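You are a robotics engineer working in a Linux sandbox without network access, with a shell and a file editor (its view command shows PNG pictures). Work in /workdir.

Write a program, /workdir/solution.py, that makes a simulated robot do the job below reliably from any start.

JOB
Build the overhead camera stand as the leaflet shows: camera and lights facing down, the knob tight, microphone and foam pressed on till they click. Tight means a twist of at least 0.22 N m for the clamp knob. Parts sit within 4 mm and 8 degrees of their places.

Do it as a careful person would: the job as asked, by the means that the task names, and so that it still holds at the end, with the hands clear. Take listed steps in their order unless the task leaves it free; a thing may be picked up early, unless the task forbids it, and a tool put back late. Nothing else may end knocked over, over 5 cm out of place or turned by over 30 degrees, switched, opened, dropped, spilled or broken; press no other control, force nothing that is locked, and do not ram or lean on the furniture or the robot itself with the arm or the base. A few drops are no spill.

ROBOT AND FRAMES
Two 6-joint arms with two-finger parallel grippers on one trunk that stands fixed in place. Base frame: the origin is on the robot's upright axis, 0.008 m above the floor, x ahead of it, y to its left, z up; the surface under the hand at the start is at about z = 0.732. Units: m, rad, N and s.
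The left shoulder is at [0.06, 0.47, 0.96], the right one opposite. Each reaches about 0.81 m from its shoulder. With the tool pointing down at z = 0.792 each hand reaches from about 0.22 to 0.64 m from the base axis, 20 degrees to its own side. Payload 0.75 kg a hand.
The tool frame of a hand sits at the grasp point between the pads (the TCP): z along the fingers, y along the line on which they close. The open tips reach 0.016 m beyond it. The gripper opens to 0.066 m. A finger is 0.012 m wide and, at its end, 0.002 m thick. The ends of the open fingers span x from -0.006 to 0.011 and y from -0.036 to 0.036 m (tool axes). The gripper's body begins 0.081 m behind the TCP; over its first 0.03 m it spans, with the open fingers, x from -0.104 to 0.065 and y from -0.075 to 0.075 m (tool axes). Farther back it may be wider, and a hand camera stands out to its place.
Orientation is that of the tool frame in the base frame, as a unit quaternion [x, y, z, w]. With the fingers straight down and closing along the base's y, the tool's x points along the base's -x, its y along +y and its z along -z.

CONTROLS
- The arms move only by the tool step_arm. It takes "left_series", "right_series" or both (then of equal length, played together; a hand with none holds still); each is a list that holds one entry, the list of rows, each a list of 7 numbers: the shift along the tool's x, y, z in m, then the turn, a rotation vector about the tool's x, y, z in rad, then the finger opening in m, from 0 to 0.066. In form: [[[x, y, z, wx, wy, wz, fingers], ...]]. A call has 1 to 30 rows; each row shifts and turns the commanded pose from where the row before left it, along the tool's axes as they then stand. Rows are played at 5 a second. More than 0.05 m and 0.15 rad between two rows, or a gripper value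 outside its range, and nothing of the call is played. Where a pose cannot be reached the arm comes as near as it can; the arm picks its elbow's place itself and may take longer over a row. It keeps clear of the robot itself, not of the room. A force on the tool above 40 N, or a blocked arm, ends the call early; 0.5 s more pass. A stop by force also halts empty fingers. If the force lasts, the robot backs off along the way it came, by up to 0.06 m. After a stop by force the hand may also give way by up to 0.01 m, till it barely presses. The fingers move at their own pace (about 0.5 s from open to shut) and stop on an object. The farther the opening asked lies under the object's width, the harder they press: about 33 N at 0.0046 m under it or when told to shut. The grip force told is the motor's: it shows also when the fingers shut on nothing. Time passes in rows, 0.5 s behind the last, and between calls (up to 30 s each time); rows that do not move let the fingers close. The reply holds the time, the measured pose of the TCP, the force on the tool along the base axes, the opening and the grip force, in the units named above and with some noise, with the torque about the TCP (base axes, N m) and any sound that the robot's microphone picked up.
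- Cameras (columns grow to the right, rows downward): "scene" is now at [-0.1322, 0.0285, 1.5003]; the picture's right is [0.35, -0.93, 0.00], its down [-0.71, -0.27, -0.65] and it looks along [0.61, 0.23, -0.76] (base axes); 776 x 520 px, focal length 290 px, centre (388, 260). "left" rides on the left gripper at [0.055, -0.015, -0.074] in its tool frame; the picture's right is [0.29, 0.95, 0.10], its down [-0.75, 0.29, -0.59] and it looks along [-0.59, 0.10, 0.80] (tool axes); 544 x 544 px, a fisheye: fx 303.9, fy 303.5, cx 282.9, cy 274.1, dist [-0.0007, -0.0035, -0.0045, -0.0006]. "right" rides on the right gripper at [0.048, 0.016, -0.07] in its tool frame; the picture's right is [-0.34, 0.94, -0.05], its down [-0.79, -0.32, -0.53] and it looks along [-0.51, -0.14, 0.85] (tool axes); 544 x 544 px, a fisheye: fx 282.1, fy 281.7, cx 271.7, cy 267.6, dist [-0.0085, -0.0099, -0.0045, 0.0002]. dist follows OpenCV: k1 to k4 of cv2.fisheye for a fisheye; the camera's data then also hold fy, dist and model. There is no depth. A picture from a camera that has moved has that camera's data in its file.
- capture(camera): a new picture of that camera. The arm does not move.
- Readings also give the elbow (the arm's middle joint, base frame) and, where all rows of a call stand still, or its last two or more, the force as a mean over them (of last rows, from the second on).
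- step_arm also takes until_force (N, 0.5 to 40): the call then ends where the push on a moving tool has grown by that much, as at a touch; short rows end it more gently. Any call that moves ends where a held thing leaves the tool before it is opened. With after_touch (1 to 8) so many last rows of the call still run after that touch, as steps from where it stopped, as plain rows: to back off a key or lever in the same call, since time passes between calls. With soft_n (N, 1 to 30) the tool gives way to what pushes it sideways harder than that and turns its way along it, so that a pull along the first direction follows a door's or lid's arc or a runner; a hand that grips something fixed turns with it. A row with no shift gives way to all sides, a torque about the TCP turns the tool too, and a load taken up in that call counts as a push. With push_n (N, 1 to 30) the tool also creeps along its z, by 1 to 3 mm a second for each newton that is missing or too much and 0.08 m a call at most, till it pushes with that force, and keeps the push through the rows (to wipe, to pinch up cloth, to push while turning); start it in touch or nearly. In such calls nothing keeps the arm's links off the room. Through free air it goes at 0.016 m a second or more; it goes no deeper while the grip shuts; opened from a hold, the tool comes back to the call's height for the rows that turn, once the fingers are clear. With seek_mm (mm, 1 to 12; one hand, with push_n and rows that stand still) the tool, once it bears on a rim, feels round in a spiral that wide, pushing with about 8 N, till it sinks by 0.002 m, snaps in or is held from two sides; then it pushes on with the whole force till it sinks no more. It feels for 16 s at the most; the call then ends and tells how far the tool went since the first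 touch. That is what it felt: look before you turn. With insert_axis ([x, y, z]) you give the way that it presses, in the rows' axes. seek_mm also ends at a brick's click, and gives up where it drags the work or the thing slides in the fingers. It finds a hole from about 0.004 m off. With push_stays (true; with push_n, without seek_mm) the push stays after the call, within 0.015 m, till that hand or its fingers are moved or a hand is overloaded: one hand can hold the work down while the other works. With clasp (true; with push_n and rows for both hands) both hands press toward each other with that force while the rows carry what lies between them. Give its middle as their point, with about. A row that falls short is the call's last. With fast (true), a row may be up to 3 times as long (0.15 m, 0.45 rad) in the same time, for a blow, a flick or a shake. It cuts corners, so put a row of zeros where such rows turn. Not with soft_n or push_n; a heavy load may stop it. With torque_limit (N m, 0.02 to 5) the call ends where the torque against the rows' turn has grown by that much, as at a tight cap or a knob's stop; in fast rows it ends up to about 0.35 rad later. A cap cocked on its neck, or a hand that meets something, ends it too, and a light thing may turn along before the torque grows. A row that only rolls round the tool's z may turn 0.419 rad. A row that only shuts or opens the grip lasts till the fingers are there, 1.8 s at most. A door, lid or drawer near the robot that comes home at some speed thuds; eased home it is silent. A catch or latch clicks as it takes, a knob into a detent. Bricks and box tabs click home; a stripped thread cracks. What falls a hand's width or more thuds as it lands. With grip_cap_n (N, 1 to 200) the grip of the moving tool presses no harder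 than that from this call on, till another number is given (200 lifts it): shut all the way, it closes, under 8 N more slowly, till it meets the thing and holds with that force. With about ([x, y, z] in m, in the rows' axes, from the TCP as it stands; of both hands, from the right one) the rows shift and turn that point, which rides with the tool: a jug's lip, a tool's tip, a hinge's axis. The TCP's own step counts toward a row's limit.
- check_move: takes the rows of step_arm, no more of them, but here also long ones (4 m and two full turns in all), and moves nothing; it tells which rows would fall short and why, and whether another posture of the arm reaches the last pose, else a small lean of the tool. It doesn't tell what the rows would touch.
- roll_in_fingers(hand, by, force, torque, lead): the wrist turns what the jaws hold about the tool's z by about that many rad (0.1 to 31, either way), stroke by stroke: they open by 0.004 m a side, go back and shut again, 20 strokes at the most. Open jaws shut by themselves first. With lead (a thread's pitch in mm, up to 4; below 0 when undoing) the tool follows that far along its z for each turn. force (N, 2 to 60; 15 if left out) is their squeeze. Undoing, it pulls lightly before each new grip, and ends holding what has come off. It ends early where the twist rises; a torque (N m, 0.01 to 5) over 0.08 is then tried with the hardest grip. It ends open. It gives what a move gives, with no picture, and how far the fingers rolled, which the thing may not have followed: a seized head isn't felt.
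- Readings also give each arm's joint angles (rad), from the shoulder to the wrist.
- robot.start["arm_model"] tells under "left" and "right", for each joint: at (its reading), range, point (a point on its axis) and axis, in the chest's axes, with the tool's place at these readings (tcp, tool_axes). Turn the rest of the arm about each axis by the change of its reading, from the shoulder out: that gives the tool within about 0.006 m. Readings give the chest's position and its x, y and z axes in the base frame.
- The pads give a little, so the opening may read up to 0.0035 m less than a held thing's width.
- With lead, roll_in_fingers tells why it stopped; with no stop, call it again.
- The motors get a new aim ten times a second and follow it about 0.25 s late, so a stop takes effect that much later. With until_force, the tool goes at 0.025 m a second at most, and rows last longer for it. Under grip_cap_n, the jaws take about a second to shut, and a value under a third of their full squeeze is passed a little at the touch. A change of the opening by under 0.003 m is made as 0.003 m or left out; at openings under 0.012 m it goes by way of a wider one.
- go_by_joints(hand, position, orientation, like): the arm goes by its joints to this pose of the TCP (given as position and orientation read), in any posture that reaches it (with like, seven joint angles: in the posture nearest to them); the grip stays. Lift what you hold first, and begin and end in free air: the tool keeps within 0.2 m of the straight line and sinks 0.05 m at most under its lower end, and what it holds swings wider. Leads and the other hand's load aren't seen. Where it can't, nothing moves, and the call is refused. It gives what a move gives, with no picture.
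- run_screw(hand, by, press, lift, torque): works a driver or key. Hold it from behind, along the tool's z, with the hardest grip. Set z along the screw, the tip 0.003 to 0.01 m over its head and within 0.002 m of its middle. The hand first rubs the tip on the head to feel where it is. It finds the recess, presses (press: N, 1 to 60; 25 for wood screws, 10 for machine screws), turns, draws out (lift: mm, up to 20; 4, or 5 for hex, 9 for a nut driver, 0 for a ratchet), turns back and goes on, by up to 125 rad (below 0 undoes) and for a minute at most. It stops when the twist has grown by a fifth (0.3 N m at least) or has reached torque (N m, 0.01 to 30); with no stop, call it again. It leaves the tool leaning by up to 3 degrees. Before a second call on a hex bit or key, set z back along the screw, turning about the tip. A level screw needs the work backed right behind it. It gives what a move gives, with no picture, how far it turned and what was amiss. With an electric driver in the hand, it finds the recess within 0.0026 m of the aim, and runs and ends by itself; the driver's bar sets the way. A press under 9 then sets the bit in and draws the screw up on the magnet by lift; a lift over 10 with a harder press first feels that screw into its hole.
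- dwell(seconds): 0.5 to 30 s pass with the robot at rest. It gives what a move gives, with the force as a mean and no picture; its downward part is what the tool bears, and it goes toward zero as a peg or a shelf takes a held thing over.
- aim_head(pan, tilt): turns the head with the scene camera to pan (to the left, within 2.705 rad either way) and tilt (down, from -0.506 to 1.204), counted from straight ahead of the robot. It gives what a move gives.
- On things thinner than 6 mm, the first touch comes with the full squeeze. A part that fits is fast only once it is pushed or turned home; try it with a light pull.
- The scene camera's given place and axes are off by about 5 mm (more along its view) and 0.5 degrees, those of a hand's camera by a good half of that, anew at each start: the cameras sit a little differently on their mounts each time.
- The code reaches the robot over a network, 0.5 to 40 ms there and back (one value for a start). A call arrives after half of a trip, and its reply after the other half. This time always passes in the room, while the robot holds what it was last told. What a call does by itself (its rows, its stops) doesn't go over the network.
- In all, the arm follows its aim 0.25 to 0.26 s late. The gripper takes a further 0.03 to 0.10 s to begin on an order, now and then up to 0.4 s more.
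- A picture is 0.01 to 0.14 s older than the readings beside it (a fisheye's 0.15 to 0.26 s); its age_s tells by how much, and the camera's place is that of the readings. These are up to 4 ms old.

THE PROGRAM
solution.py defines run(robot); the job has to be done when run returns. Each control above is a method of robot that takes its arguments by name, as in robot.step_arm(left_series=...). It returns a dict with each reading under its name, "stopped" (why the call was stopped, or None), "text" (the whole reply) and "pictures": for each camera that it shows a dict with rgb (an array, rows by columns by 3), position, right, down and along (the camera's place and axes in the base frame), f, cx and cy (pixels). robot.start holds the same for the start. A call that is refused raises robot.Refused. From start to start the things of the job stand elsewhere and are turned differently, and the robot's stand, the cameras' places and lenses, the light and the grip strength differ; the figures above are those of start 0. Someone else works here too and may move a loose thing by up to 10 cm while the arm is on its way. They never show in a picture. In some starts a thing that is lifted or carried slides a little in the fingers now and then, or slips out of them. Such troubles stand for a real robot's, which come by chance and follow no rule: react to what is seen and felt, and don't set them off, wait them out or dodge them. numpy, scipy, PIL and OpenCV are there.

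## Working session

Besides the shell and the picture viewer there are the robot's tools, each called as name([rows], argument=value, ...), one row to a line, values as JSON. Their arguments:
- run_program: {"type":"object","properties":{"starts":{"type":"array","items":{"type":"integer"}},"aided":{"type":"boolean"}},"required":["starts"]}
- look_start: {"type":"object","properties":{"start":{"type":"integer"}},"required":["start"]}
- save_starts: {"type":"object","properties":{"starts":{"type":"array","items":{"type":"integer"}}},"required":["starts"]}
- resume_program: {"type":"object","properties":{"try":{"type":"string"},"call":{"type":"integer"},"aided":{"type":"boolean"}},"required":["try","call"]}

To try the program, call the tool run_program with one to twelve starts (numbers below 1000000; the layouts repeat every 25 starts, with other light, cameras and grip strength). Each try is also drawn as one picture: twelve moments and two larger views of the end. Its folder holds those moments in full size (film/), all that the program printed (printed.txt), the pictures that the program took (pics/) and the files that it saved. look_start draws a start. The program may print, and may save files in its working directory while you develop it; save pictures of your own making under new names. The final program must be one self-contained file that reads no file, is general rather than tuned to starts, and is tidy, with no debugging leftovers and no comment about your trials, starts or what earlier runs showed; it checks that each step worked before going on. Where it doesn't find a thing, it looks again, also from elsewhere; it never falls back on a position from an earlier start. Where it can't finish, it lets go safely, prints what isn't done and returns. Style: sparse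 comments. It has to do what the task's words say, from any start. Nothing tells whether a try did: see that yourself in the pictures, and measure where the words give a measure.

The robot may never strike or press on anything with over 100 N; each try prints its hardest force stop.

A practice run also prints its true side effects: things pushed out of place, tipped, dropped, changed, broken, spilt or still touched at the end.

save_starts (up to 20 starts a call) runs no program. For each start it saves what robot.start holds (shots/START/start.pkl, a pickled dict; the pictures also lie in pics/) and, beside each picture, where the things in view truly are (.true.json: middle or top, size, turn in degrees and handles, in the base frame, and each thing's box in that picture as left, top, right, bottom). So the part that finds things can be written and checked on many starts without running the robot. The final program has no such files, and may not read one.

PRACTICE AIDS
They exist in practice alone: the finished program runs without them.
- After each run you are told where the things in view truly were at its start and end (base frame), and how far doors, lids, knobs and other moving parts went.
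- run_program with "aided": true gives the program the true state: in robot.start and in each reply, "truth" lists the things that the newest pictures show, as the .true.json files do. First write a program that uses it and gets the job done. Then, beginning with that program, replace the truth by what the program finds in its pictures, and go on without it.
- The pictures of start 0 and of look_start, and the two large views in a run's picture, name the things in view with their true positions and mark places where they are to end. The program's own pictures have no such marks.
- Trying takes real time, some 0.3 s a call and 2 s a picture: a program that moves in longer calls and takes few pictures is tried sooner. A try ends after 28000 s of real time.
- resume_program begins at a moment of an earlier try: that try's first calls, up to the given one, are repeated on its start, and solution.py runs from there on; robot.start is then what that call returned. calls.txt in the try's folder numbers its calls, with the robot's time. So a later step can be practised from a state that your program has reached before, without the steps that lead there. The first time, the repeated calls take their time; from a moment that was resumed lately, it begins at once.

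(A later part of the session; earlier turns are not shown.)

```bash
cd /workdir && cat src/d_view.py src/e_arm.py
```

```text
# ---------------------------------------------------------------- pictures

def camera_pose(picture):
    axes = np.stack([picture["right"], picture["down"], picture["along"]], 1)
    return pose(Rotation.from_matrix(axes).as_matrix(), picture["position"])


class Match:
    """A shape's pose in a camera's frame, with the share of its edges and colours that were found there."""

    def __init__(self, M, score=0.0, count=0, information=None):
        self.M, self.score, self.count, self.information, self.surprise = M, score, count, information, 0.0


class Head:
    name, q = "scene", None

    def __init__(self):
        self.mount, self.white = None, np.ones(3)

    def eye(self, _):
        return self.mount


class View:
    def __init__(self, picture, camera):
        self.camera, self.q, self.lens = camera, camera.q, picture.get("dist")
        self.focal = np.array([picture["f"], picture.get("fy", picture["f"])])
        self.centre = np.array([picture["cx"], picture["cy"]])
        self.image = cv2.GaussianBlur(picture["rgb"].astype(np.float32), (0, 0), 0.7)
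        self.size = np.array(self.image.shape[1::-1])
        self.fingers = [] if self.q is None else placed(finger_shape(camera.width).solids, inv(camera.mount))
        self.blockers = self.fingers
        self.grains = {}

    @property
    def pose(self):
        return self.camera.eye(self.q)

    def balance(self, uv):
        """Takes the camera's colour cast from places that are mostly grey."""
        pixels = self.sample(uv[None])[0].clip(1)
        self.camera.white = np.median(pixels / pixels.mean(1, keepdims=True), 0)

    def tints(self):
        """How well each pixel shows each of the colours, from 0 to 1."""
        rgb = self.image / self.camera.white.astype(np.float32)
        red, green, blue = np.moveaxis(np.log(rgb + 7), 2, 0)
        warm, gold, hue, light = red - green, green - blue, red - blue, np.log(rgb.mean(2) + 1)
        light += 1.2 * hue - np.median(np.r_[4.8, light[(hue > 0.3) & (hue < 0.8) & (light > 4)]])
        grey = ramp(np.minimum(warm, gold), -0.25, -0.12)
        bright = [ramp(warm, 0.75, 1.05), ramp(warm, 0.36, 0.52) * ramp(warm, 1.3, 1.05) * ramp(gold, 0.1, 0.25),
                  ramp(gold, 0.58, 0.8) * ramp(abs(warm - 0.22), 0.4, 0.27),
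                  ramp(warm, -0.05, -0.22) * ramp(gold, 0, 0.2), ramp(gold, -0.12, -0.28)]
        neutral = grey * ramp(hue, 0.38, 0.24)
        return np.dstack([grey * ramp(hue, 0.8, 0.55) * ramp(light, 0.2, -0.1), neutral * ramp(light, -0.1, 0.12),
                          *bright, np.maximum(neutral, 0.45 * (1 - np.max(bright, 0)))])

    def project(self, P):
        if self.lens is None:
            return P[..., :2] / np.maximum(P[..., 2:], 1e-3) * self.focal + self.centre
        r = np.hypot(P[..., 0], P[..., 1])
        t = np.arctan2(r, P[..., 2])
        bent = t * np.polyval([*self.lens[::-1], 1], t * t)
        return P[..., :2] * (bent / np.maximum(r, 1e-9))[..., None] * self.focal + self.centre

    def inside(self, uv):
        within = (uv > 4).all(-1) & (uv < self.size - 5).all(-1)
        return within if self.lens is None else within & (norm((uv - self.centre) / self.focal, axis=-1) < 0.95)

    def sample(self, uv, image=None, mode=cv2.INTER_CUBIC):
        uv = uv.astype(np.float32)
        return cv2.remap(self.image if image is None else image, uv[..., 0], uv[..., 1], mode,
                         borderMode=cv2.BORDER_REPLICATE)

    def shows(self, P):
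        return self.inside(self.project(P)) & (P[:, 2] > 0.01) & ~hidden(self.blockers, np.zeros(3), P, 0.7 * MM)

    def edges(self, shape, M, fine=True):
        """The visible edge samples, their places in the picture and their normals there. Fine ones include the grid."""
        e = shape.seen_from(inv(M)[:3, 3])
        e = e[self.shows(apply(M, e[:, :3])) & (fine | (e[:, 12] < 1))]
        uv = self.project(apply(M, e[:, :3]))
        return e, uv, unit(self.project(apply(M, e[:, :3] + 1e-4 * e[:, 3:6])) - uv)[:, ::-1] * [1, -1]

    def crossings(self, e, uv, normal, reach):
        """The three clearest edges across each sample: their offsets in pixels and their weights."""
        offsets = np.arange(-reach - 3, reach + 4)
        along = normal[:, None, ::-1] * [-1, 1]
        profile = sum(self.sample(uv[:, None] + offsets[:, None] * normal[:, None] + k * along)
                      for k in (-1.5, 0, 1.5)) / 3
        light = np.maximum(profile.mean(2), 0)
        ridge = 1.3 * np.maximum(2 * light[:, 2:-2] - light[:, :-4] - light[:, 4:], 0)
        change = np.where(e[:, 12:13] > 0, ridge, norm(profile[:, 3:-1] - profile[:, 1:-3], axis=2))
        a, b, c = change[:, :-2], change[:, 1:-1], change[:, 2:]
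        place = offsets[3:-3] + np.clip((a - c) / np.minimum(2 * (a - 2 * b + c), -1e-6), -0.5, 0.5)
        contrast = (b / (5 + 0.06 * light[:, 3:-3])) ** 2
        weight = ((b > a) & (b >= c)) * contrast / (1 + contrast) * np.sqrt(b / (b.max(1, keepdims=True) + 1e-6))
        best = np.argsort(-weight, 1)[:, :3]
        return np.take_along_axis(place, best, 1), np.take_along_axis(weight, best, 1)

    def slopes(self, M, points, normal):
        P = apply(M, points)
        uv = self.project(P)
        g = np.stack([((self.project(P + 1e-5 * axis) - uv) * normal).sum(1) for axis in M[:3, :3].T], 1) / 1e-5
        return uv, np.c_[g, np.cross(points, g)]

    def fit(self, shape, M, expected, doubt, reaches):
        """Pulls the shape's edges onto the picture's, against a prior pose with covariance doubt."""
        prior = np.linalg.inv(doubt)
        for reach in reaches:
            e, start, normal = self.edges(shape, M, reach < 5)
            if len(e) < 6:
                return Match(M)
            offsets, weights = self.crossings(e, start, normal, reach)
            for spread in reach * np.array([0.6, 0.45, 0.3, 0.3]):
                uv, J = self.slopes(M, e[:, :3], normal)
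                misses = offsets - ((uv - start) * normal).sum(1)[:, None]
                trust = weights * np.exp(-0.5 * (misses / spread) ** 2)
                pick = np.arange(len(e)), trust.argmax(1)
                W = trust[pick] / (1.5 * spread) ** 2
                H = J.T @ (J * W[:, None])
                M = M @ step(np.linalg.solve(H + prior, J.T @ (W * misses[pick]) + prior @ gap(M, expected)))
        score = trust[pick].mean() * min(1, 0.4 + 0.8 * self.agreement(shape, M)[0])
        return Match(M, score, len(e), H * 60 / (60 + len(e)))

    def spots(self, shape, M):
        """The visible colour spots: their places in the picture, their colours and their weights."""
        s, eye = shape.spots, inv(M)[:3, 3]
        facing = (unit(eye - s[:, :3]) * s[:, 3:6]).sum(1)
        seen = (facing > 0.25) & self.shows(apply(M, s[:, :3])) & ~hidden(shape.solids, eye, s[:, :3] + MM * s[:, 3:6], 0)
        return self.project(apply(M, s[seen, :3])), s[seen, 6].astype(int), facing[seen]

    def agreement(self, shape, M, shifts=np.zeros((1, 2))):
        uv, colours, weights = self.spots(shape, M)
        u, v = np.clip(uv + shifts[:, None] + 0.5, 0, self.size - 1).astype(int).T
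        glare = self.image[v, u, 1] > 240
        return (weights @ np.maximum(self.tints[v, u, colours[:, None]], 0.6 * glare) + 0.4) / (weights.sum() + 0.5)

    def directions(self, blur):
        """The picture's edges as doubled-angle vectors."""
        if blur not in self.grains:
            image = cv2.GaussianBlur(self.image, (0, 0), 0.6 * blur)
            scale = (24 + 0.32 * image.mean(2, keepdims=True)) / blur ** 0.5
            gx, gy = cv2.Sobel(image, -1, 1, 0) / scale, cv2.Sobel(image, -1, 0, 1) / scale
            xx, yy, xy = (gx * gx).sum(2), (gy * gy).sum(2), (gx * gy).sum(2)
            grain = np.dstack([xx - yy, 2 * xy]) / (1 + xx + yy)[..., None]
            self.grains[blur] = cv2.GaussianBlur(grain, (0, 0), 1.2 * blur)
        return self.grains[blur]

    def sweep(self, shape, poses):
        """How well the edges of a wooden shape agree with the picture's in each of the poses."""
        M, scores = inv(self.pose) @ poses, []
        e = shape.seen_from(inv(M[len(M) // 2])[:3, 3])
        e = e[norm(apply(M[len(M) // 2], e[:, :3]), axis=1) < 0.45]
        covered = cv2.dilate(cv2.erode(self.tints[..., :-1].max(2), np.ones((5, 5))), np.ones((17, 17)))
        grain = self.directions(2) * (1 - covered.astype(np.float32))[..., None]
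        for some in np.array_split(M, 12):
            uv, ahead = (self.project(apply(some, e[:, :3] + k * e[:, 3:6])) for k in (0, MM))
            u, v = np.moveaxis(unit(ahead - uv), 2, 0)
            found = self.sample(uv, grain, cv2.INTER_NEAREST) * self.inside(uv)[..., None] if len(e) else uv
            scores.extend((found[..., 0] * (v * v - u * u) - 2 * found[..., 1] * u * v).sum(1))
        return np.array(scores)

    def slide(self, shape, M, reach, blur=1):
        """Shifts the shape across the picture to where its edges and colours agree best."""
        e, uv, n = (a[::max(1, len(a) // 150)] for a in self.edges(shape, M, False))
        if len(e) < 6:
            return Match(M)
        marks = 2 * blur * np.arange(-(reach // (2 * blur)), reach // (2 * blur) + 1)
        shifts = np.stack(np.meshgrid(marks, marks), -1).reshape(-1, 2)
        found = self.sample(uv + shifts[:, None], self.directions(blur), cv2.INTER_NEAREST)
        scores = found.reshape(len(shifts), -1) @ np.c_[n[:, 0] ** 2 - n[:, 1] ** 2, 2 * n[:, 0] * n[:, 1]].ravel()
        scores = scores / (len(e) + 8) * (0.3 + 0.7 * self.agreement(shape, M, shifts))
        middle = apply(M, e[:, :3].mean(0))
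        J = (self.project(middle + 1e-5 * np.eye(3)) - self.project(middle)).T / 1e-5
        return Match(moved(M, np.linalg.pinv(J) @ shifts[scores.argmax()]), scores.max(), len(e))


# ---------------------------------------------------------------- arms

AXES = (2, 1, 1, 2, 1, 2)
LINKS = np.array([(0, 0, 0), (0, 0, 0), (0.05955, 0, 0.3), (0, 0, 0.3), (0, 0, 0), (0, 0, 0), (0, 0, 0.1998)])
LOWEST = np.array([-3.04, -1.8, 0.42, -3.04, -1.8, -3.04])
HIGHEST = np.array([3.04, 1.2, 3.0, 3.04, 2.17, 3.04])
DOWN = pose(np.diag([-1.0, 1, -1]))
WIDEST = 0.066
PINCH = np.array([3.5, 0, 12]) * MM
JERKINESS = np.array([1.0, 1.3, 2.2, 0.9, 1.3, 1.2]) * 1e-3
STIFFNESS = np.array([100, 300, 230, 30, 50, 30])
PLAY = np.array([(0, 6), (0, 0), (9, 7.5), (0, 2.7), (3, 2.3), (0, 4)]) * 1e-3     # each joint's sag and dead band
PLAY_PER_REACH = np.outer(np.arange(6) == 1, [0.045, 0.027])


def chain(root, q):
    """The frames of the six joints and of the tool."""
    frames = [root]
    for j, axis in enumerate(AXES):
        frames.append(frames[-1] @ moved(turn(axis, q[..., j]), LINKS[j]))
    return frames[1:] + [frames[-1] @ pose(p=LINKS[6])]


def solve_chain(T):
    """Joint angles for tool poses given from the shoulder: [..., wrist bent down or up, joint]."""
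    upper, fore, kink = norm(LINKS[2]), norm(LINKS[3]), np.arctan2(LINKS[2, 0], LINKS[2, 2])
    wrist = apply(T, -LINKS[6])
    cosine = ((wrist ** 2).sum(-1) - upper ** 2 - fore ** 2) / (2 * upper * fore)
    bend = np.arccos(np.clip(cosine, -1, 1))
    q0, q2 = heading(wrist), bend + kink
    q1 = (np.arctan2(norm(wrist[..., :2], axis=-1), wrist[..., 2]) - kink
          - np.arctan2(fore * np.sin(bend), upper + fore * np.cos(bend)))
    M = turn(1, -q1 - q2) @ turn(2, -q0) @ T
    q = np.stack([q0, q1, q2, heading(M[..., 2]), np.arccos(np.clip(M[..., 2, 2], -1, 1)),
                  np.arctan2(M[..., 2, 1], -M[..., 2, 0])], -1)
    return np.stack([q, wrap(q * [1, 1, 1, 1, -1, 1] + [0, 0, 0, np.pi, 0, np.pi])], -2)


def strain(q):
    """How awkward a posture is; infinite where the arm can't work in it."""
    room = np.minimum(q - LOWEST, HIGHEST - q).min(-1)
    cost = (np.maximum(0.9 - q[..., 2], 0) / 0.3) ** 2 + (np.maximum(0.55 - abs(q[..., 4]), 0) / 0.2) ** 2
    cost = cost + (np.maximum(0.2 - room, 0) / 0.12) ** 2 + (q[..., 3] / 2.2) ** 4
    return np.where((room > 0.04) & (abs(q[..., 4]) > 0.18), cost, np.inf)


class Arm:
    def __init__(self, robot, name, side):
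        self.robot, self.name, self.side = robot, name, side
        self.shoulder = pose(p=[0.06, 0.47 * side, 0.96])
        self.home = np.array([-0.1 * side, -0.45, 1.85, 0, 1.5, 0])
        self.held, self.grasp, self.intent, self.white = None, None, [], np.ones(3)
        self.read(robot.start)
        self.command, self.opening = self.q.copy(), WIDEST
        self.rated_mount = inv(self.rated(self.q)) @ camera_pose(robot.start["pictures"][name])
        self.offsets = np.zeros(6)
        self.root, self.slack, self.mount = self.shoulder.copy(), np.eye(4), self.rated_mount.copy()
        self.own_play, self.play_doubt = PLAY.copy(), np.tile(np.diag([3e-3, 1.5e-3]) ** 2, (6, 1, 1))

    def read(self, reply):
        q = np.array(reply[self.name + "_joint angles"])[[0, 1, 3, 4, 5, 6]]
        self.q = q * [-self.side, 1, 1, -self.side, 1, -self.side]
        self.width, self.force = reply[self.name + "_width"], np.array(reply[self.name + "_wrist_force"])
        self.torque, self.reply = np.array(reply[self.name + "_ft_torque"]), reply
        if self.held and any(sound in str(reply.get("heard")) for sound in ("snap", "click")):
            self.held.clicked = True

    def play(self, q):
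        return (self.own_play + PLAY_PER_REACH * norm(chain(np.eye(4), q)[3][:2, 3])).T

    def rated(self, q):
        return chain(self.shoulder, q)[-1]

    def frames(self, q):
        frames = chain(self.root, q + self.offsets)
        return frames[:-1] + [frames[-1] @ self.slack]

    @property
    def pose(self):
        return self.frames(self.q)[-1]

    @property
    def pinch(self):
        return apply(self.pose, PINCH)

    def eye(self, q):
        return self.frames(q)[-1] @ self.mount

    def postures(self, T):
        return solve_chain(inv(self.root) @ T @ inv(self.slack)) - self.offsets

    def joints(self, T, near):
        both = self.postures(T)
        both = near + wrap(both - near)
        return both[abs(both - near).sum(1).argmin()]

    def twists(self, point):
        """How each joint shifts a point of the hand and turns it, in the base's axes."""
        return np.array([np.r_[np.cross(F[:3, a], point - F[:3, 3]), F[:3, a]]
                         for F, a in zip(self.frames(self.q), AXES)]).T

    def line(self, q, T, pitch=0.01):
        """The joint angles along the straight way from posture q to pose T."""
        start = self.frames(q)[-1]
        d = gap(start, T)
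        count = int(np.ceil(max(norm(d[:3]) / pitch, norm(d[3:]) / min(0.1, 8 * pitch), 1e-3)))
        path = [q]
        for k in range(count):
            path.append(self.joints(start @ step(d * (k + 1) / count), path[-1]))

    def send(self, commands, opening=None, **options):
        self.opening = self.opening if opening is None else float(np.clip(opening, 0, WIDEST))
        run_up = np.linspace(self.command, commands[0], 2 + int(abs(commands[0] - self.command).sum() / 0.07))
        commands = np.vstack([run_up[1:-1], commands])
        poses = self.rated(np.vstack([self.command, commands]))
        rows = [gap(A, B).tolist() + [self.opening] for A, B in zip(poses, poses[1:])]
        for first in range(0, len(rows), 30):
            try:
                self.read(self.robot.step_arm(**{self.name + "_series": [rows[first:first + 30]]}, **options))
            except self.robot.Refused as refusal:
                raise Trouble(f"the {self.name} arm's move was refused: {refusal}") from refusal
            self.command = commands[:first + 30][-1].copy()
            if self.reply["stopped"] or "out of reach" in self.reply["text"]:
                reason = self.reply["stopped"] or "out of reach"
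                self.resync()
                raise Trouble(f"the {self.name} arm stopped: {reason}")

    def resync(self):
        """Gives the arm a known aim that holds it where it is without straining."""
        self.command = self.q - self.play(self.q)[0]
        T = self.rated(self.command)
        like = np.insert(self.command * [-self.side, 1, 1, -self.side, 1, -self.side], 2, 0)
        try:
            self.read(self.robot.go_by_joints(hand=self.name, position=T[:3, 3].tolist(), like=like.tolist(),
                                              orientation=Rotation.from_matrix(T[:3, :3]).as_quat().tolist()))
        except self.robot.Refused:
            self.play_doubt[:, 0, 0] += 0.01 ** 2

    def set_fingers(self, opening, force=200):
        self.send(np.array([self.command] * 2), opening, grip_cap_n=force)

    def travel(self, stops, speed=1.0):
        """Moves briskly through joint postures."""
        sag, band = self.play(stops[-1])
        stops = np.vstack([self.command, np.array(stops) - sag])
        stops[1:] += np.clip(np.diff(stops, axis=0), -band, band)
        fine = np.vstack([np.linspace(a, b, 40, endpoint=False) for a, b in zip(stops, stops[1:])] + [stops[-1]])
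        T = self.rated(fine)
        D = inv(T[:-1]) @ T[1:]
        effort = np.max([norm(D[:, :3, 3], axis=1) / 0.045, norm(rotvec(D[:, :3, :3]), axis=1) / 0.14,
                         abs(np.diff(fine, axis=0)).max(1) / 0.2], 0)
        to_corner = abs(np.cumsum(effort)[:, None] - np.cumsum(effort)[39::40]).min(1)
        along = np.r_[0, np.cumsum(effort * (1 + 2 * np.exp(-to_corner / 0.6)) / speed + 1e-9)]
        count = int(along[-1] + 3)
        pace = np.minimum(1, np.minimum(np.arange(count) / 2 + 0.5, np.arange(count)[::-1] / 3 + 1 / 6))
        marks = np.cumsum(pace) / pace.sum() * along[-1]
        self.play_doubt[:, 0, 0] = np.maximum(self.play_doubt[:, 0, 0], 2.5e-3 ** 2)
        self.own_play += 0.2 * (PLAY - self.own_play)
        self.send(np.array([np.interp(marks, along, joint) for joint in fine.T]).T)
        self.resync()

    def follow(self, path, free=True, **options):
        """Plays a slow joint path, leading each joint by its friction. In free air the friction is learned."""
        if (path[1:] < LOWEST - 0.01).any() or (path[1:] > HIGHEST + 0.01).any():
            raise Trouble(f"the {self.name} arm can't reach there")
        before, ways = self.q, []
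        for k in range(len(path) - 1):
            ahead = path[k + 1:] - path[k]
            first = ahead[(abs(ahead) > 7e-4).argmax(0), range(6)]
            ways.append(np.where(abs(first) > 7e-4, np.sign(first), ways[-1] if ways else 0))
        ways = np.array([0.8 * ways[0]] + ways)
        sag, band = self.play(path[-1])
        self.send(path - sag + ways * band, **options)
        for j in np.flatnonzero(ways[-1] * free):
            way, stuck = ways[-1, j], abs(self.q[j] - before[j]) < 7e-4
            P, h = self.play_doubt[j], np.array([1, -way])
            P[0, 0] += (1.2e-3 if stuck else 0.7e-3) ** 2
            gain = P @ h / (h @ P @ h + JERKINESS[j] ** 2)
            self.own_play[j] += gain * np.clip(self.q[j] - path[-1, j] - stuck * way * 5e-4, -0.012, 0.012)
            P -= np.outer(gain, h @ P)

    def glide(self, T, speed=0.05, free=True):
        path = self.line(self.q, T, speed / 5)
        self.follow(np.vstack([path[:-1], 0.25 * path[-2] + 0.75 * path[-1], path[-1]]), free)

    def relax(self):
        self.follow(np.array([self.q, self.q]), free=False)

    def push(self, point, force):
        """Loads the soft joints so that a point of the hand presses with about this force and no other."""
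        sag, band = self.play(self.q)
        lead = self.twists(point)[:3].T @ force / STIFFNESS
        self.send(np.linspace(self.command, self.q - sag + lead + np.clip(3 * lead, -band, band), 4)[1:])

    def error(self, T, point):
        """The shift of a point of the hand and the turn that would bring the tool to T, in the base's axes."""
        now = self.pose
        return np.r_[apply(T, point) - apply(now, point), rotvec(T[:3, :3] @ now[:3, :3].T)]

    def settle(self, T, point, across, up, twist, tries=8):
        """Nudges the fewest and finest joints that bring a point of the hand within the tolerances."""
        weight = 1 / np.array([across, across, up, twist, twist, twist])
        for _ in range(tries):
            error = self.error(T, point) * weight
            if max(norm(error[:2]), abs(error[2]), norm(error[3:])) < 1:
                return True
            J = self.twists(apply(self.pose, point)) * weight[:, None]
            choices = []
            for used in list(itertools.product((0, 1), repeat=6))[1:]:
                A = J * used
                dq = np.linalg.solve(A.T @ A + np.eye(6) / 0.05 ** 2, A.T @ error)
                dq = np.sign(dq) * np.maximum(abs(dq), 1e-3) * used
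                choices.append((((error - J @ dq) ** 2).sum() + ((A * JERKINESS) ** 2).sum(), dq))
            dq = min(choices, key=lambda choice: choice[0])[1]
            self.follow(np.linspace(self.q, self.q + dq, 2 + int(abs(dq).max() / 0.015)))
        return False
```

```bash
cd /workdir && cat src/f_world.py src/g_space.py
```

```text
# ---------------------------------------------------------------- what is known

class Thing:
    def __init__(self, name, kind):
        self.name, self.kind = name, kind
        self.parent, self.local, self.shape, self.size = None, None, None, 1.0
        self.tried, self.trail, self.score, self.clicked = [], [], 0.0, False

    @property
    def known(self):
        return self.local is not None and (not isinstance(self.parent, Thing) or self.parent.known)

    @property
    def pose(self):
        return self.local if self.parent is None else self.parent.pose @ self.local

    @property
    def middle(self):
        return apply(self.pose, self.shape.middle)

    @property
    def solids(self):
        return placed(self.shape.solids, self.pose)

    @property
    def twins(self):
        """The turns of the part that make no difference."""
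        centre = pose(p=self.shape.middle * Z)
        return centre @ self.kind.twins @ inv(centre)

    def rests(self):
        """The rotations in which the part can lie, the steadiest first."""
        pieces = self.shape.corners
        centre = np.average([piece.mean(0) for piece in pieces], 0, [ConvexHull(piece).volume for piece in pieces])
        planes = np.unique(ConvexHull(self.shape.points).equations.round(6), axis=0)
        heights = -(planes[:, :3] @ centre + planes[:, 3])
        steady = (depth_in([planes], centre + heights[:, None] * planes[:, :3]) > -1e-5) & (heights < 3 * heights.min())
        ups = []
        for up in -planes[steady, :3][np.argsort(heights[steady])]:
            if all(angle(self.kind.twins[:, :3, :3] @ up, other).min() > 0.3 for other in ups):
                ups.append(up)
        return [swing(up, Z) for up in ups] if self.kind.seat else [np.eye(3)]

    def mistrust(self, grasp):
        """A cost on grasps like those that were tried already."""
        return sum(1.5 * np.exp(-((self.twins @ T - grasp)[:, :3] ** 2 @ [5, 5, 5, 1e4]).sum(1).min()) for T in self.tried)

    def around(self, point, R):
        """The pose with this rotation that has the part's middle at the point."""
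        return pose(R, point - R @ self.shape.middle)

    def rides_on(self, other):
        return self is other or self.parent is other or isinstance(self.parent, Thing) and self.parent.rides_on(other)


def doubt_of(shift, spin):
    return np.diag(np.r_[np.broadcast_to(shift, 3), np.broadcast_to(spin, 3)] ** 2)


SLACK = doubt_of(0.6 * MM, 0.0025)


class World:
    """A Kalman filter over the arms' errors, the kit's scale and the things' poses on their parents."""

    def __init__(self, robot, arms, things):
        self.robot, self.arms, self.things, self.head = robot, arms, things, Head()
        keys = [(arm, field) for arm in arms for field in ("offsets", "root", "slack", "mount")]
        keys += [(self.head, "mount")] + [(thing, "local") for thing in things]
        self.slot = {key: slice(6 * i + 1, 6 * i + 7) for i, key in enumerate(keys)}
        self.P = np.zeros((6 * len(keys) + 1,) * 2)
        self.P[0, 0] = 0.03 ** 2
        self.scale, self.drawn_scale, self.table_height = 0.97, None, 0.74
        self.last_seen = {arm: arm.q for arm in arms}
        for arm in arms:
            self.add((arm, "offsets"), doubt_of([0.02, 0.01, 0.012], [0.045, 0.035, 0.03]))
            self.add((arm, "root"), doubt_of(1.5 * MM, 0.002))
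            self.add((arm, "slack"), SLACK)
            self.add((arm, "mount"), doubt_of(2.6 * MM, 0.006))
        self.redraw()

    def add(self, key, doubt):
        self.P[self.slot[key], self.slot[key]] += doubt

    def redraw(self):
        self.drawn_scale = self.scale
        for thing in self.things:
            thing.shape = Shape(self.scale * thing.size, thing.kind.pitch)
            thing.kind.draw(thing.shape)
            thing.shape.finish()

    def put(self, thing, T, doubt, parent=None):
        """Forgets what was known of a thing and starts from pose T."""
        for arm in self.arms:
            arm.held = thing if arm is parent else None if arm.held is thing else arm.held
        thing.parent, thing.local = parent, T if parent is None else inv(parent.pose) @ T
        slot = self.slot[thing, "local"]
        self.P[slot], self.P[:, slot] = 0, 0
        self.loosen(thing, doubt)

    def forget(self, thing):
        if thing.known:
            thing.trail.append(np.r_[thing.middle[:2], self.table_height + 0.02])
        self.put(thing, None, doubt_of(0, 0))

    def loosen(self, thing, doubt, pivot=None):
        A = adjoint(pose(p=thing.shape.middle if pivot is None else pivot))
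        A[:, 5] *= thing.kind.sides > 0
        self.add((thing, "local"), A @ doubt @ A.T)

    def effect(self, owner, frame):
        """How the state moves an arm's tool or a thing, as a step in the axes of frame."""
        J, back = np.zeros((6, len(self.P))), inv(frame)
        while isinstance(owner, Thing):
            J[:, self.slot[owner, "local"]] = adjoint(back @ owner.pose)
            owner = owner.parent
        if owner in self.arms:
            frames = owner.frames(owner.q)
            J[:, self.slot[owner, "offsets"]] = np.array([adjoint(back @ F)[:, 3 + a] for F, a in zip(frames, AXES)]).T
            J[:, self.slot[owner, "root"]] = adjoint(back @ owner.root)
            J[:, self.slot[owner, "slack"]] = adjoint(back @ frames[-1])
        return J

    def aim_head(self, pan, tilt):
        self.robot.aim_head(pan=pan, tilt=tilt)
        self.head.mount = None
        self.add((self.head, "mount"), doubt_of([0.005, 0.005, 0.01], 0.009))
        return self.capture(self.head)

    def capture(self, arm):
        picture = self.robot.capture(camera=arm.name)["pictures"][arm.name]
        if arm is self.head:
            arm.mount = camera_pose(picture) if arm.mount is None else arm.mount
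            return View(picture, arm)
        finer = solve_chain(inv(arm.shoulder) @ camera_pose(picture) @ inv(arm.rated_mount))
        finer = finer[abs(finer - arm.q).max(1).argmin()]
        if abs(finer - arm.q).max() < 0.02:
            arm.q = finer
        kept = np.exp(-norm((arm.q - self.last_seen[arm]) * [2, 2, 2, 1, 1, 1]))
        slot = self.slot[arm, "slack"]
        self.P[slot] *= kept
        self.P[:, slot] *= kept
        self.P[slot, slot] += (1 - kept ** 2) * SLACK
        arm.slack, self.last_seen[arm] = step(kept * gap(np.eye(4), arm.slack)), arm.q
        return View(picture, arm)

    def obscure(self, view, thing):
        """Tells the view what may hide the thing."""
        solids = [s for t in self.things if t.known and t is not thing for s in placed(t.shape.solids[t.kind.floors:], t.pose)]
        solids += [s for arm in self.arms if arm is not view.camera for s in arm_solids(arm, arm.q)]
        view.blockers = view.fingers + placed(solids, inv(view.pose))

    def expect(self, view, thing):
        """Where a fresh view should show the thing, how that depends on the state, and its covariance."""
        T, camera = thing.pose, view.pose
        M = inv(camera) @ T
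        J = self.effect(thing, T) - self.effect(view.camera, T)
        J[:, self.slot[view.camera, "mount"]] = -adjoint(inv(M))
        J[:3, 0] = inv(M)[:3, 3]
        M[:3, 3] *= self.drawn_scale / self.scale
        self.obscure(view, thing)
        return M, J, J @ self.P @ J.T + doubt_of(0.02 * MM, 1e-4)

    def match(self, view, thing):
        M, _, S = self.expect(view, thing)
        e, _, normal = view.edges(thing.shape, M)
        if len(e) < 6:
            return Match(M)
        slopes = view.slopes(M, e[:, :3], normal)[1]
        spread = np.sqrt(np.percentile(((slopes @ S) * slopes).sum(1), 85))
        tries = [(M, (3, 2, 2))]
        if spread > 1:
            tries.append((M, (7, 4, 3, 2)))
        if spread > 2.5:
            start = view.slide(thing.shape, M, int(min(3 * spread, 60))).M
            tries += [(start, (4, 3, 2)), (start, (11, 7, 4, 3, 2))]
        if spread > 10:
            starts = [view.slide(thing.shape, start, 100, 2).M for start in turn(2, [0, -0.09, 0.09]) @ M]
            tries += [(start, (40, 25, 25, 15, 15, 9, 5, 3, 2)) for start in [M, *starts]]
        matches = [view.fit(thing.shape, start, M, S, reaches) for start, reaches in tries]
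        for match in matches:
            d = gap(M, match.M)
            match.surprise = d @ np.linalg.solve(S, d)
        return max(matches, key=lambda match: match.score * min(1, match.count / len(e)) - 0.002 * match.surprise)

    def absorb(self, view, thing, match):
        M, J, S = self.expect(view, thing)
        self.update(J, S, gap(M, match.M), match.information)

    def pin(self, thing, change, information):
        """Takes it as measured that a thing's pose on its parent is off by this step."""
        J = np.eye(len(self.P))[self.slot[thing, "local"]]
        S = J @ self.P @ J.T + doubt_of(0.02 * MM, 1e-4)
        self.update(J, S, np.linalg.solve(np.linalg.inv(S) + information, information @ change), information)

    def update(self, J, S, change, information):
        gain = self.P @ J.T @ np.linalg.inv(S)
        self.P -= gain @ (S - np.linalg.inv(np.linalg.inv(S) + information)) @ gain.T
        self.P = (self.P + self.P.T) / 2
        dx = gain @ change
        self.scale *= 1 + dx[0]
        for (owner, field), slot in self.slot.items():
            value = getattr(owner, field)
            if value is not None:
                setattr(owner, field, value + dx[slot] if field == "offsets" else value @ step(dx[slot]))
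        if abs(self.scale / self.drawn_scale - 1) > 0.002:
            self.redraw()

    def sight_fingers(self, view):
        """Corrects the camera's place on its hand by the look of the fingers."""
        arm, shape = view.camera, finger_shape(view.camera.width)
        M, J = inv(arm.mount), np.zeros((6, len(self.P)))
        J[:, self.slot[arm, "mount"]] = -adjoint(arm.mount)
        S = J @ self.P @ J.T + doubt_of(0.1 * MM, 0.001)
        view.blockers = []
        match = max((view.fit(shape, start, M, S, reaches) for start in (M, view.slide(shape, M, 30).M)
                     for reaches in ((4, 3, 2), (16, 10, 6, 3, 2))), key=lambda match: match.score)
        view.blockers = view.fingers
        if match.score > 0.4:
            self.update(J, S, gap(M, match.M), match.information / 4)
        return match


def arm_solids(arm, q):
    """The arm's hand and forearm as convex solids in the base frame."""
    frames = arm.frames(q)
    hand, forearm = finger_shape(arm.width), Shape(1)
    for limits in (((-22, 22), (-75, 75), (-108, -80)), ((20, 66), (-26, 26), (-98, -62)),
                   ((-104, -20), (-22, 22), (-140, -96)), ((-30, 30), (-30, 30), (-230, -108))):
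        hand.solid(list(itertools.product(*limits)))
    forearm.solid(list(itertools.product((-30, 30), (-30, 30), (-30, 300))))
    return placed(hand.solids, frames[-1]) + placed(forearm.solids, frames[2])


# ---------------------------------------------------------------- free space

@functools.lru_cache(64)
def hand_balls(opening):
    """Balls that cover the hand, as rows of centre and radius in the tool's frame."""
    finger = []
    for z in (15.6, 11, 5, -2, -10, -19, -30):
        u = (16 - z) / 46
        finger += [(x, y, z, 0.4 + 1.5 * u) for x in np.linspace(-1.3 - 16 * u, 8.4 + 9 * u, 3)
                   for y in (0.4 + 4 * u, 1.6 + 20 * u)]
    finger += [(x, 14, z, 15) for x in (-12, 2, 17) for z in (-46, -66)]
    balls = [(x, k * (y + opening / MM / 2), z, r) for x, y, z, r in finger for k in (-1, 1)]
    balls += [(x, y, -95, 20) for x in (-10, 10) for y in range(-63, 64, 21)]
    balls += [(x, y, z, r) for x, z, r in ((53, -76, 18), (33, -88, 16), (-86, -115, 24), (-52, -125, 24))
              for y in (-12, 12)]
    balls += [(0, 0, -130, 31), (0, 0, -165, 36), (0, 0, -200, 38)]
    return np.array(balls) * MM


def load_balls(thing, local):
    points = thing.shape.edges[:, :3]
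    points = points[np.unique((points / 0.008).round(), axis=0, return_index=True)[1]]
    return np.c_[apply(local, points), np.full(len(points), 2 * MM)]


def slab(x, y, z):
    return np.unique(ConvexHull(list(itertools.product(x, y, z))).equations.round(7), axis=0)


ROOM = [slab((-0.4, 0.2), (-0.8, 0.8), (0, 0.92)), slab((-1, 2), (0.71, 1), (0, 2))]
LEVERS = np.array([3, 3, 3, 1, 1, 0.7])
LIFTS = np.array([(0, -a, b, 0, (a - b) / 2, 0) for a, b in ((0.12, 0), (0.25, 0), (0.3, 0.3), (0.45, 0.15), (0.75, 0.4))])


class Space:
    """What one arm has to keep clear of just now."""

    def __init__(self, world, arm, leave_out=(), alone=False):
        self.arm, self.floor = arm, world.table_height
        self.groups = [(t.middle, t.shape.radius, t.solids) for t in world.things
                       if t.known and not t.rides_on(arm) and t not in leave_out]
        self.groups.append((np.zeros(3), 9, ROOM))
        for other in world.arms:
            for q in [other.q, *other.intent] if other is not arm and not alone else ():
                frames = other.frames(q)
                load = placed(other.held.shape.solids, frames[-1] @ other.held.local) if other.held else []
                self.groups.append((frames[3][:3, 3], 0.36, arm_solids(other, q) + load))

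    def clearance(self, centres, radii, worth=1):
        points = centres.reshape(-1, 3)
        room = np.minimum(points[:, 2] - self.floor, 0.1)
        for middle, radius, solids in self.groups:
            near = np.flatnonzero(((points - middle) ** 2).sum(1) < (radius + 0.065) ** 2)
            for some in np.array_split(near, 1 + len(near) // 8000) if len(near) else ():
                room[some] = np.minimum(room[some], -depth_in(solids, points[some]))
        return ((room.reshape(centres.shape[:-1]) - radii) * worth).min(-1)

    def around_hand(self, T, opening):
        """The hand's clearance, that of its bulky parts counting for less."""
        balls = hand_balls(opening)
        return self.clearance(apply(T, balls[:, :3]), balls[:, 3], np.where(balls[:, 3] > 0.01, 0.3, 1))

    def around_forearm(self, q):
        return self.clearance(apply(self.arm.frames(q)[2], np.outer(np.linspace(0.05, 0.27, 6), Z)), 0.038)

    def around_arm(self, q):
        """The clearance of the hand, its load and the forearm in each posture."""
        arm, balls = self.arm, hand_balls(self.arm.width)
        if arm.held:
            balls = np.vstack([balls, load_balls(arm.held, arm.held.local)])
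        return np.minimum(self.clearance(apply(arm.frames(q)[-1], balls[:, :3]), balls[:, 3]), self.around_forearm(q))

    def route(self, goal, margin=0.028):
        """Joint postures that lead to the goal through free space."""
        arm, start = self.arm, self.arm.q
        ends = self.around_arm(np.array([start, goal]))
        ends = np.minimum(0.65 * ends, ends - 4e-5 / margin)

        def is_free(a, b):
            q = np.linspace(a, b, 2 + int(norm((b - a) * LEVERS) / 0.08))
            away = norm((q[:, None] - [start, goal]) * LEVERS, axis=2)
            return (self.around_arm(q) > np.minimum((ends + 1.5 * margin * np.maximum(away - 0.25, 0)).min(1), margin)).all()

        stops = [start, goal]
        for q in (start, goal):
            T = arm.frames(q)[-1]
            backed = [arm.joints(moved(T, up * Z - back * T[:3, 2]), q)
                      for back, up in ((0.04, 0), (0.09, 0), (0.15, 0), (0, 0.04), (0, 0.1), (0.05, 0.05),
                                       (0.08, 0.08 * T[2, 2]), (0.16, 0.12 * T[2, 2]))]
            stops += backed + [p + lift for p in (q, backed[1]) for lift in LIFTS]
            if margin < 0.02:
                aside = np.array([arm.joints(moved(T, far * S[:3, 0] + up * Z), q) for S in spins(12)
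                                  for far, up in ((0.04, 0.002), (0.08, 0.01), (0.12, 0.04), (0.12, 0.15))])
                stops += list(aside[self.around_arm(aside) > self.around_arm(q)])
        for u in (0.25, 0.5, 0.75):
            between = start + u * (goal - start)
            stops += [between + lift for lift in LIFTS] + [np.r_[arm.home[:3], between[3:]]]
        stops = np.vstack([stops[:2], np.clip(stops[2:], LOWEST + 0.05, HIGHEST - 0.05)])
        lengths = norm((stops[:, None] - stops) * LEVERS, axis=2)
        queue, reached = [(0, 0, [0])], set()
        while queue:
            _, gone, way = heapq.heappop(queue)
            if way[-1] in reached or len(way) > 1 and not is_free(*stops[way[-2:]]):
                continue
            if way[-1] == 1:
                return stops[way[1:]]
            reached.add(way[-1])
            for i, length in enumerate(gone + 0.3 + lengths[way[-1]]):
                heapq.heappush(queue, (length + lengths[i, 1], length, way + [i]))
        if margin > 0.005:
            return self.route(goal, margin / 2.5)
        raise Trouble(f"no free way for the {self.arm.name} arm")

    def lookouts(self, point, distance, elevation=55 * DEG, bearing=None, across=np.zeros(3)):
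        """Postures from which the hand's camera sees a point, the best first; across is a line of sight to avoid."""
        arm = self.arm
        outward = heading(point - arm.shoulder[:3, 3])
        far, high, side, roll, lean = (a.ravel() for a in np.meshgrid(
            distance * np.array([1, 1.25, 1.6, 2.1]), np.arange(10, 86, 15) * DEG, np.arange(-80, 81, 20) * DEG,
            np.array([0, -50, 50, -100, 100, -150, 150]) * DEG, np.array([12, 24]) * DEG))
        T = turn(2, outward + side) @ turn(1, high - np.pi / 2) @ DOWN
        eyes = point - far[:, None] * T[:, :3, 2]
        T = T @ turn(2, roll) @ turn(1, lean)
        T = moved(T, eyes - apply(T, arm.mount[:3, 3]))
        q = arm.postures(T)
        cost = 4 * np.log(far / distance) + ((high - elevation) / 0.4) ** 2 + 3 * (unit(point - eyes) @ across) ** 2
        cost += (side / 1.5) ** 2 if bearing is None else (wrap(outward + side - bearing) / 0.4) ** 2
        cost = (cost[:, None] + 0.5 * strain(q) + 0.35 * abs(q - arm.q).max(-1)).ravel()
        order = np.argsort(cost)[:np.isfinite(cost).sum()]
        solids = [s for middle, radius, group in self.groups for s in group if depth_in([s], point[None])[0] < -0.02]
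        for some in np.array_split(order, 1 + len(order) // 30) if len(order) else ():
            postures = q.reshape(-1, 6)[some]
            yield from postures[(self.around_arm(postures) > 0.025) & ~hidden(solids, point, eyes[some // 2], 4 * MM)]
```

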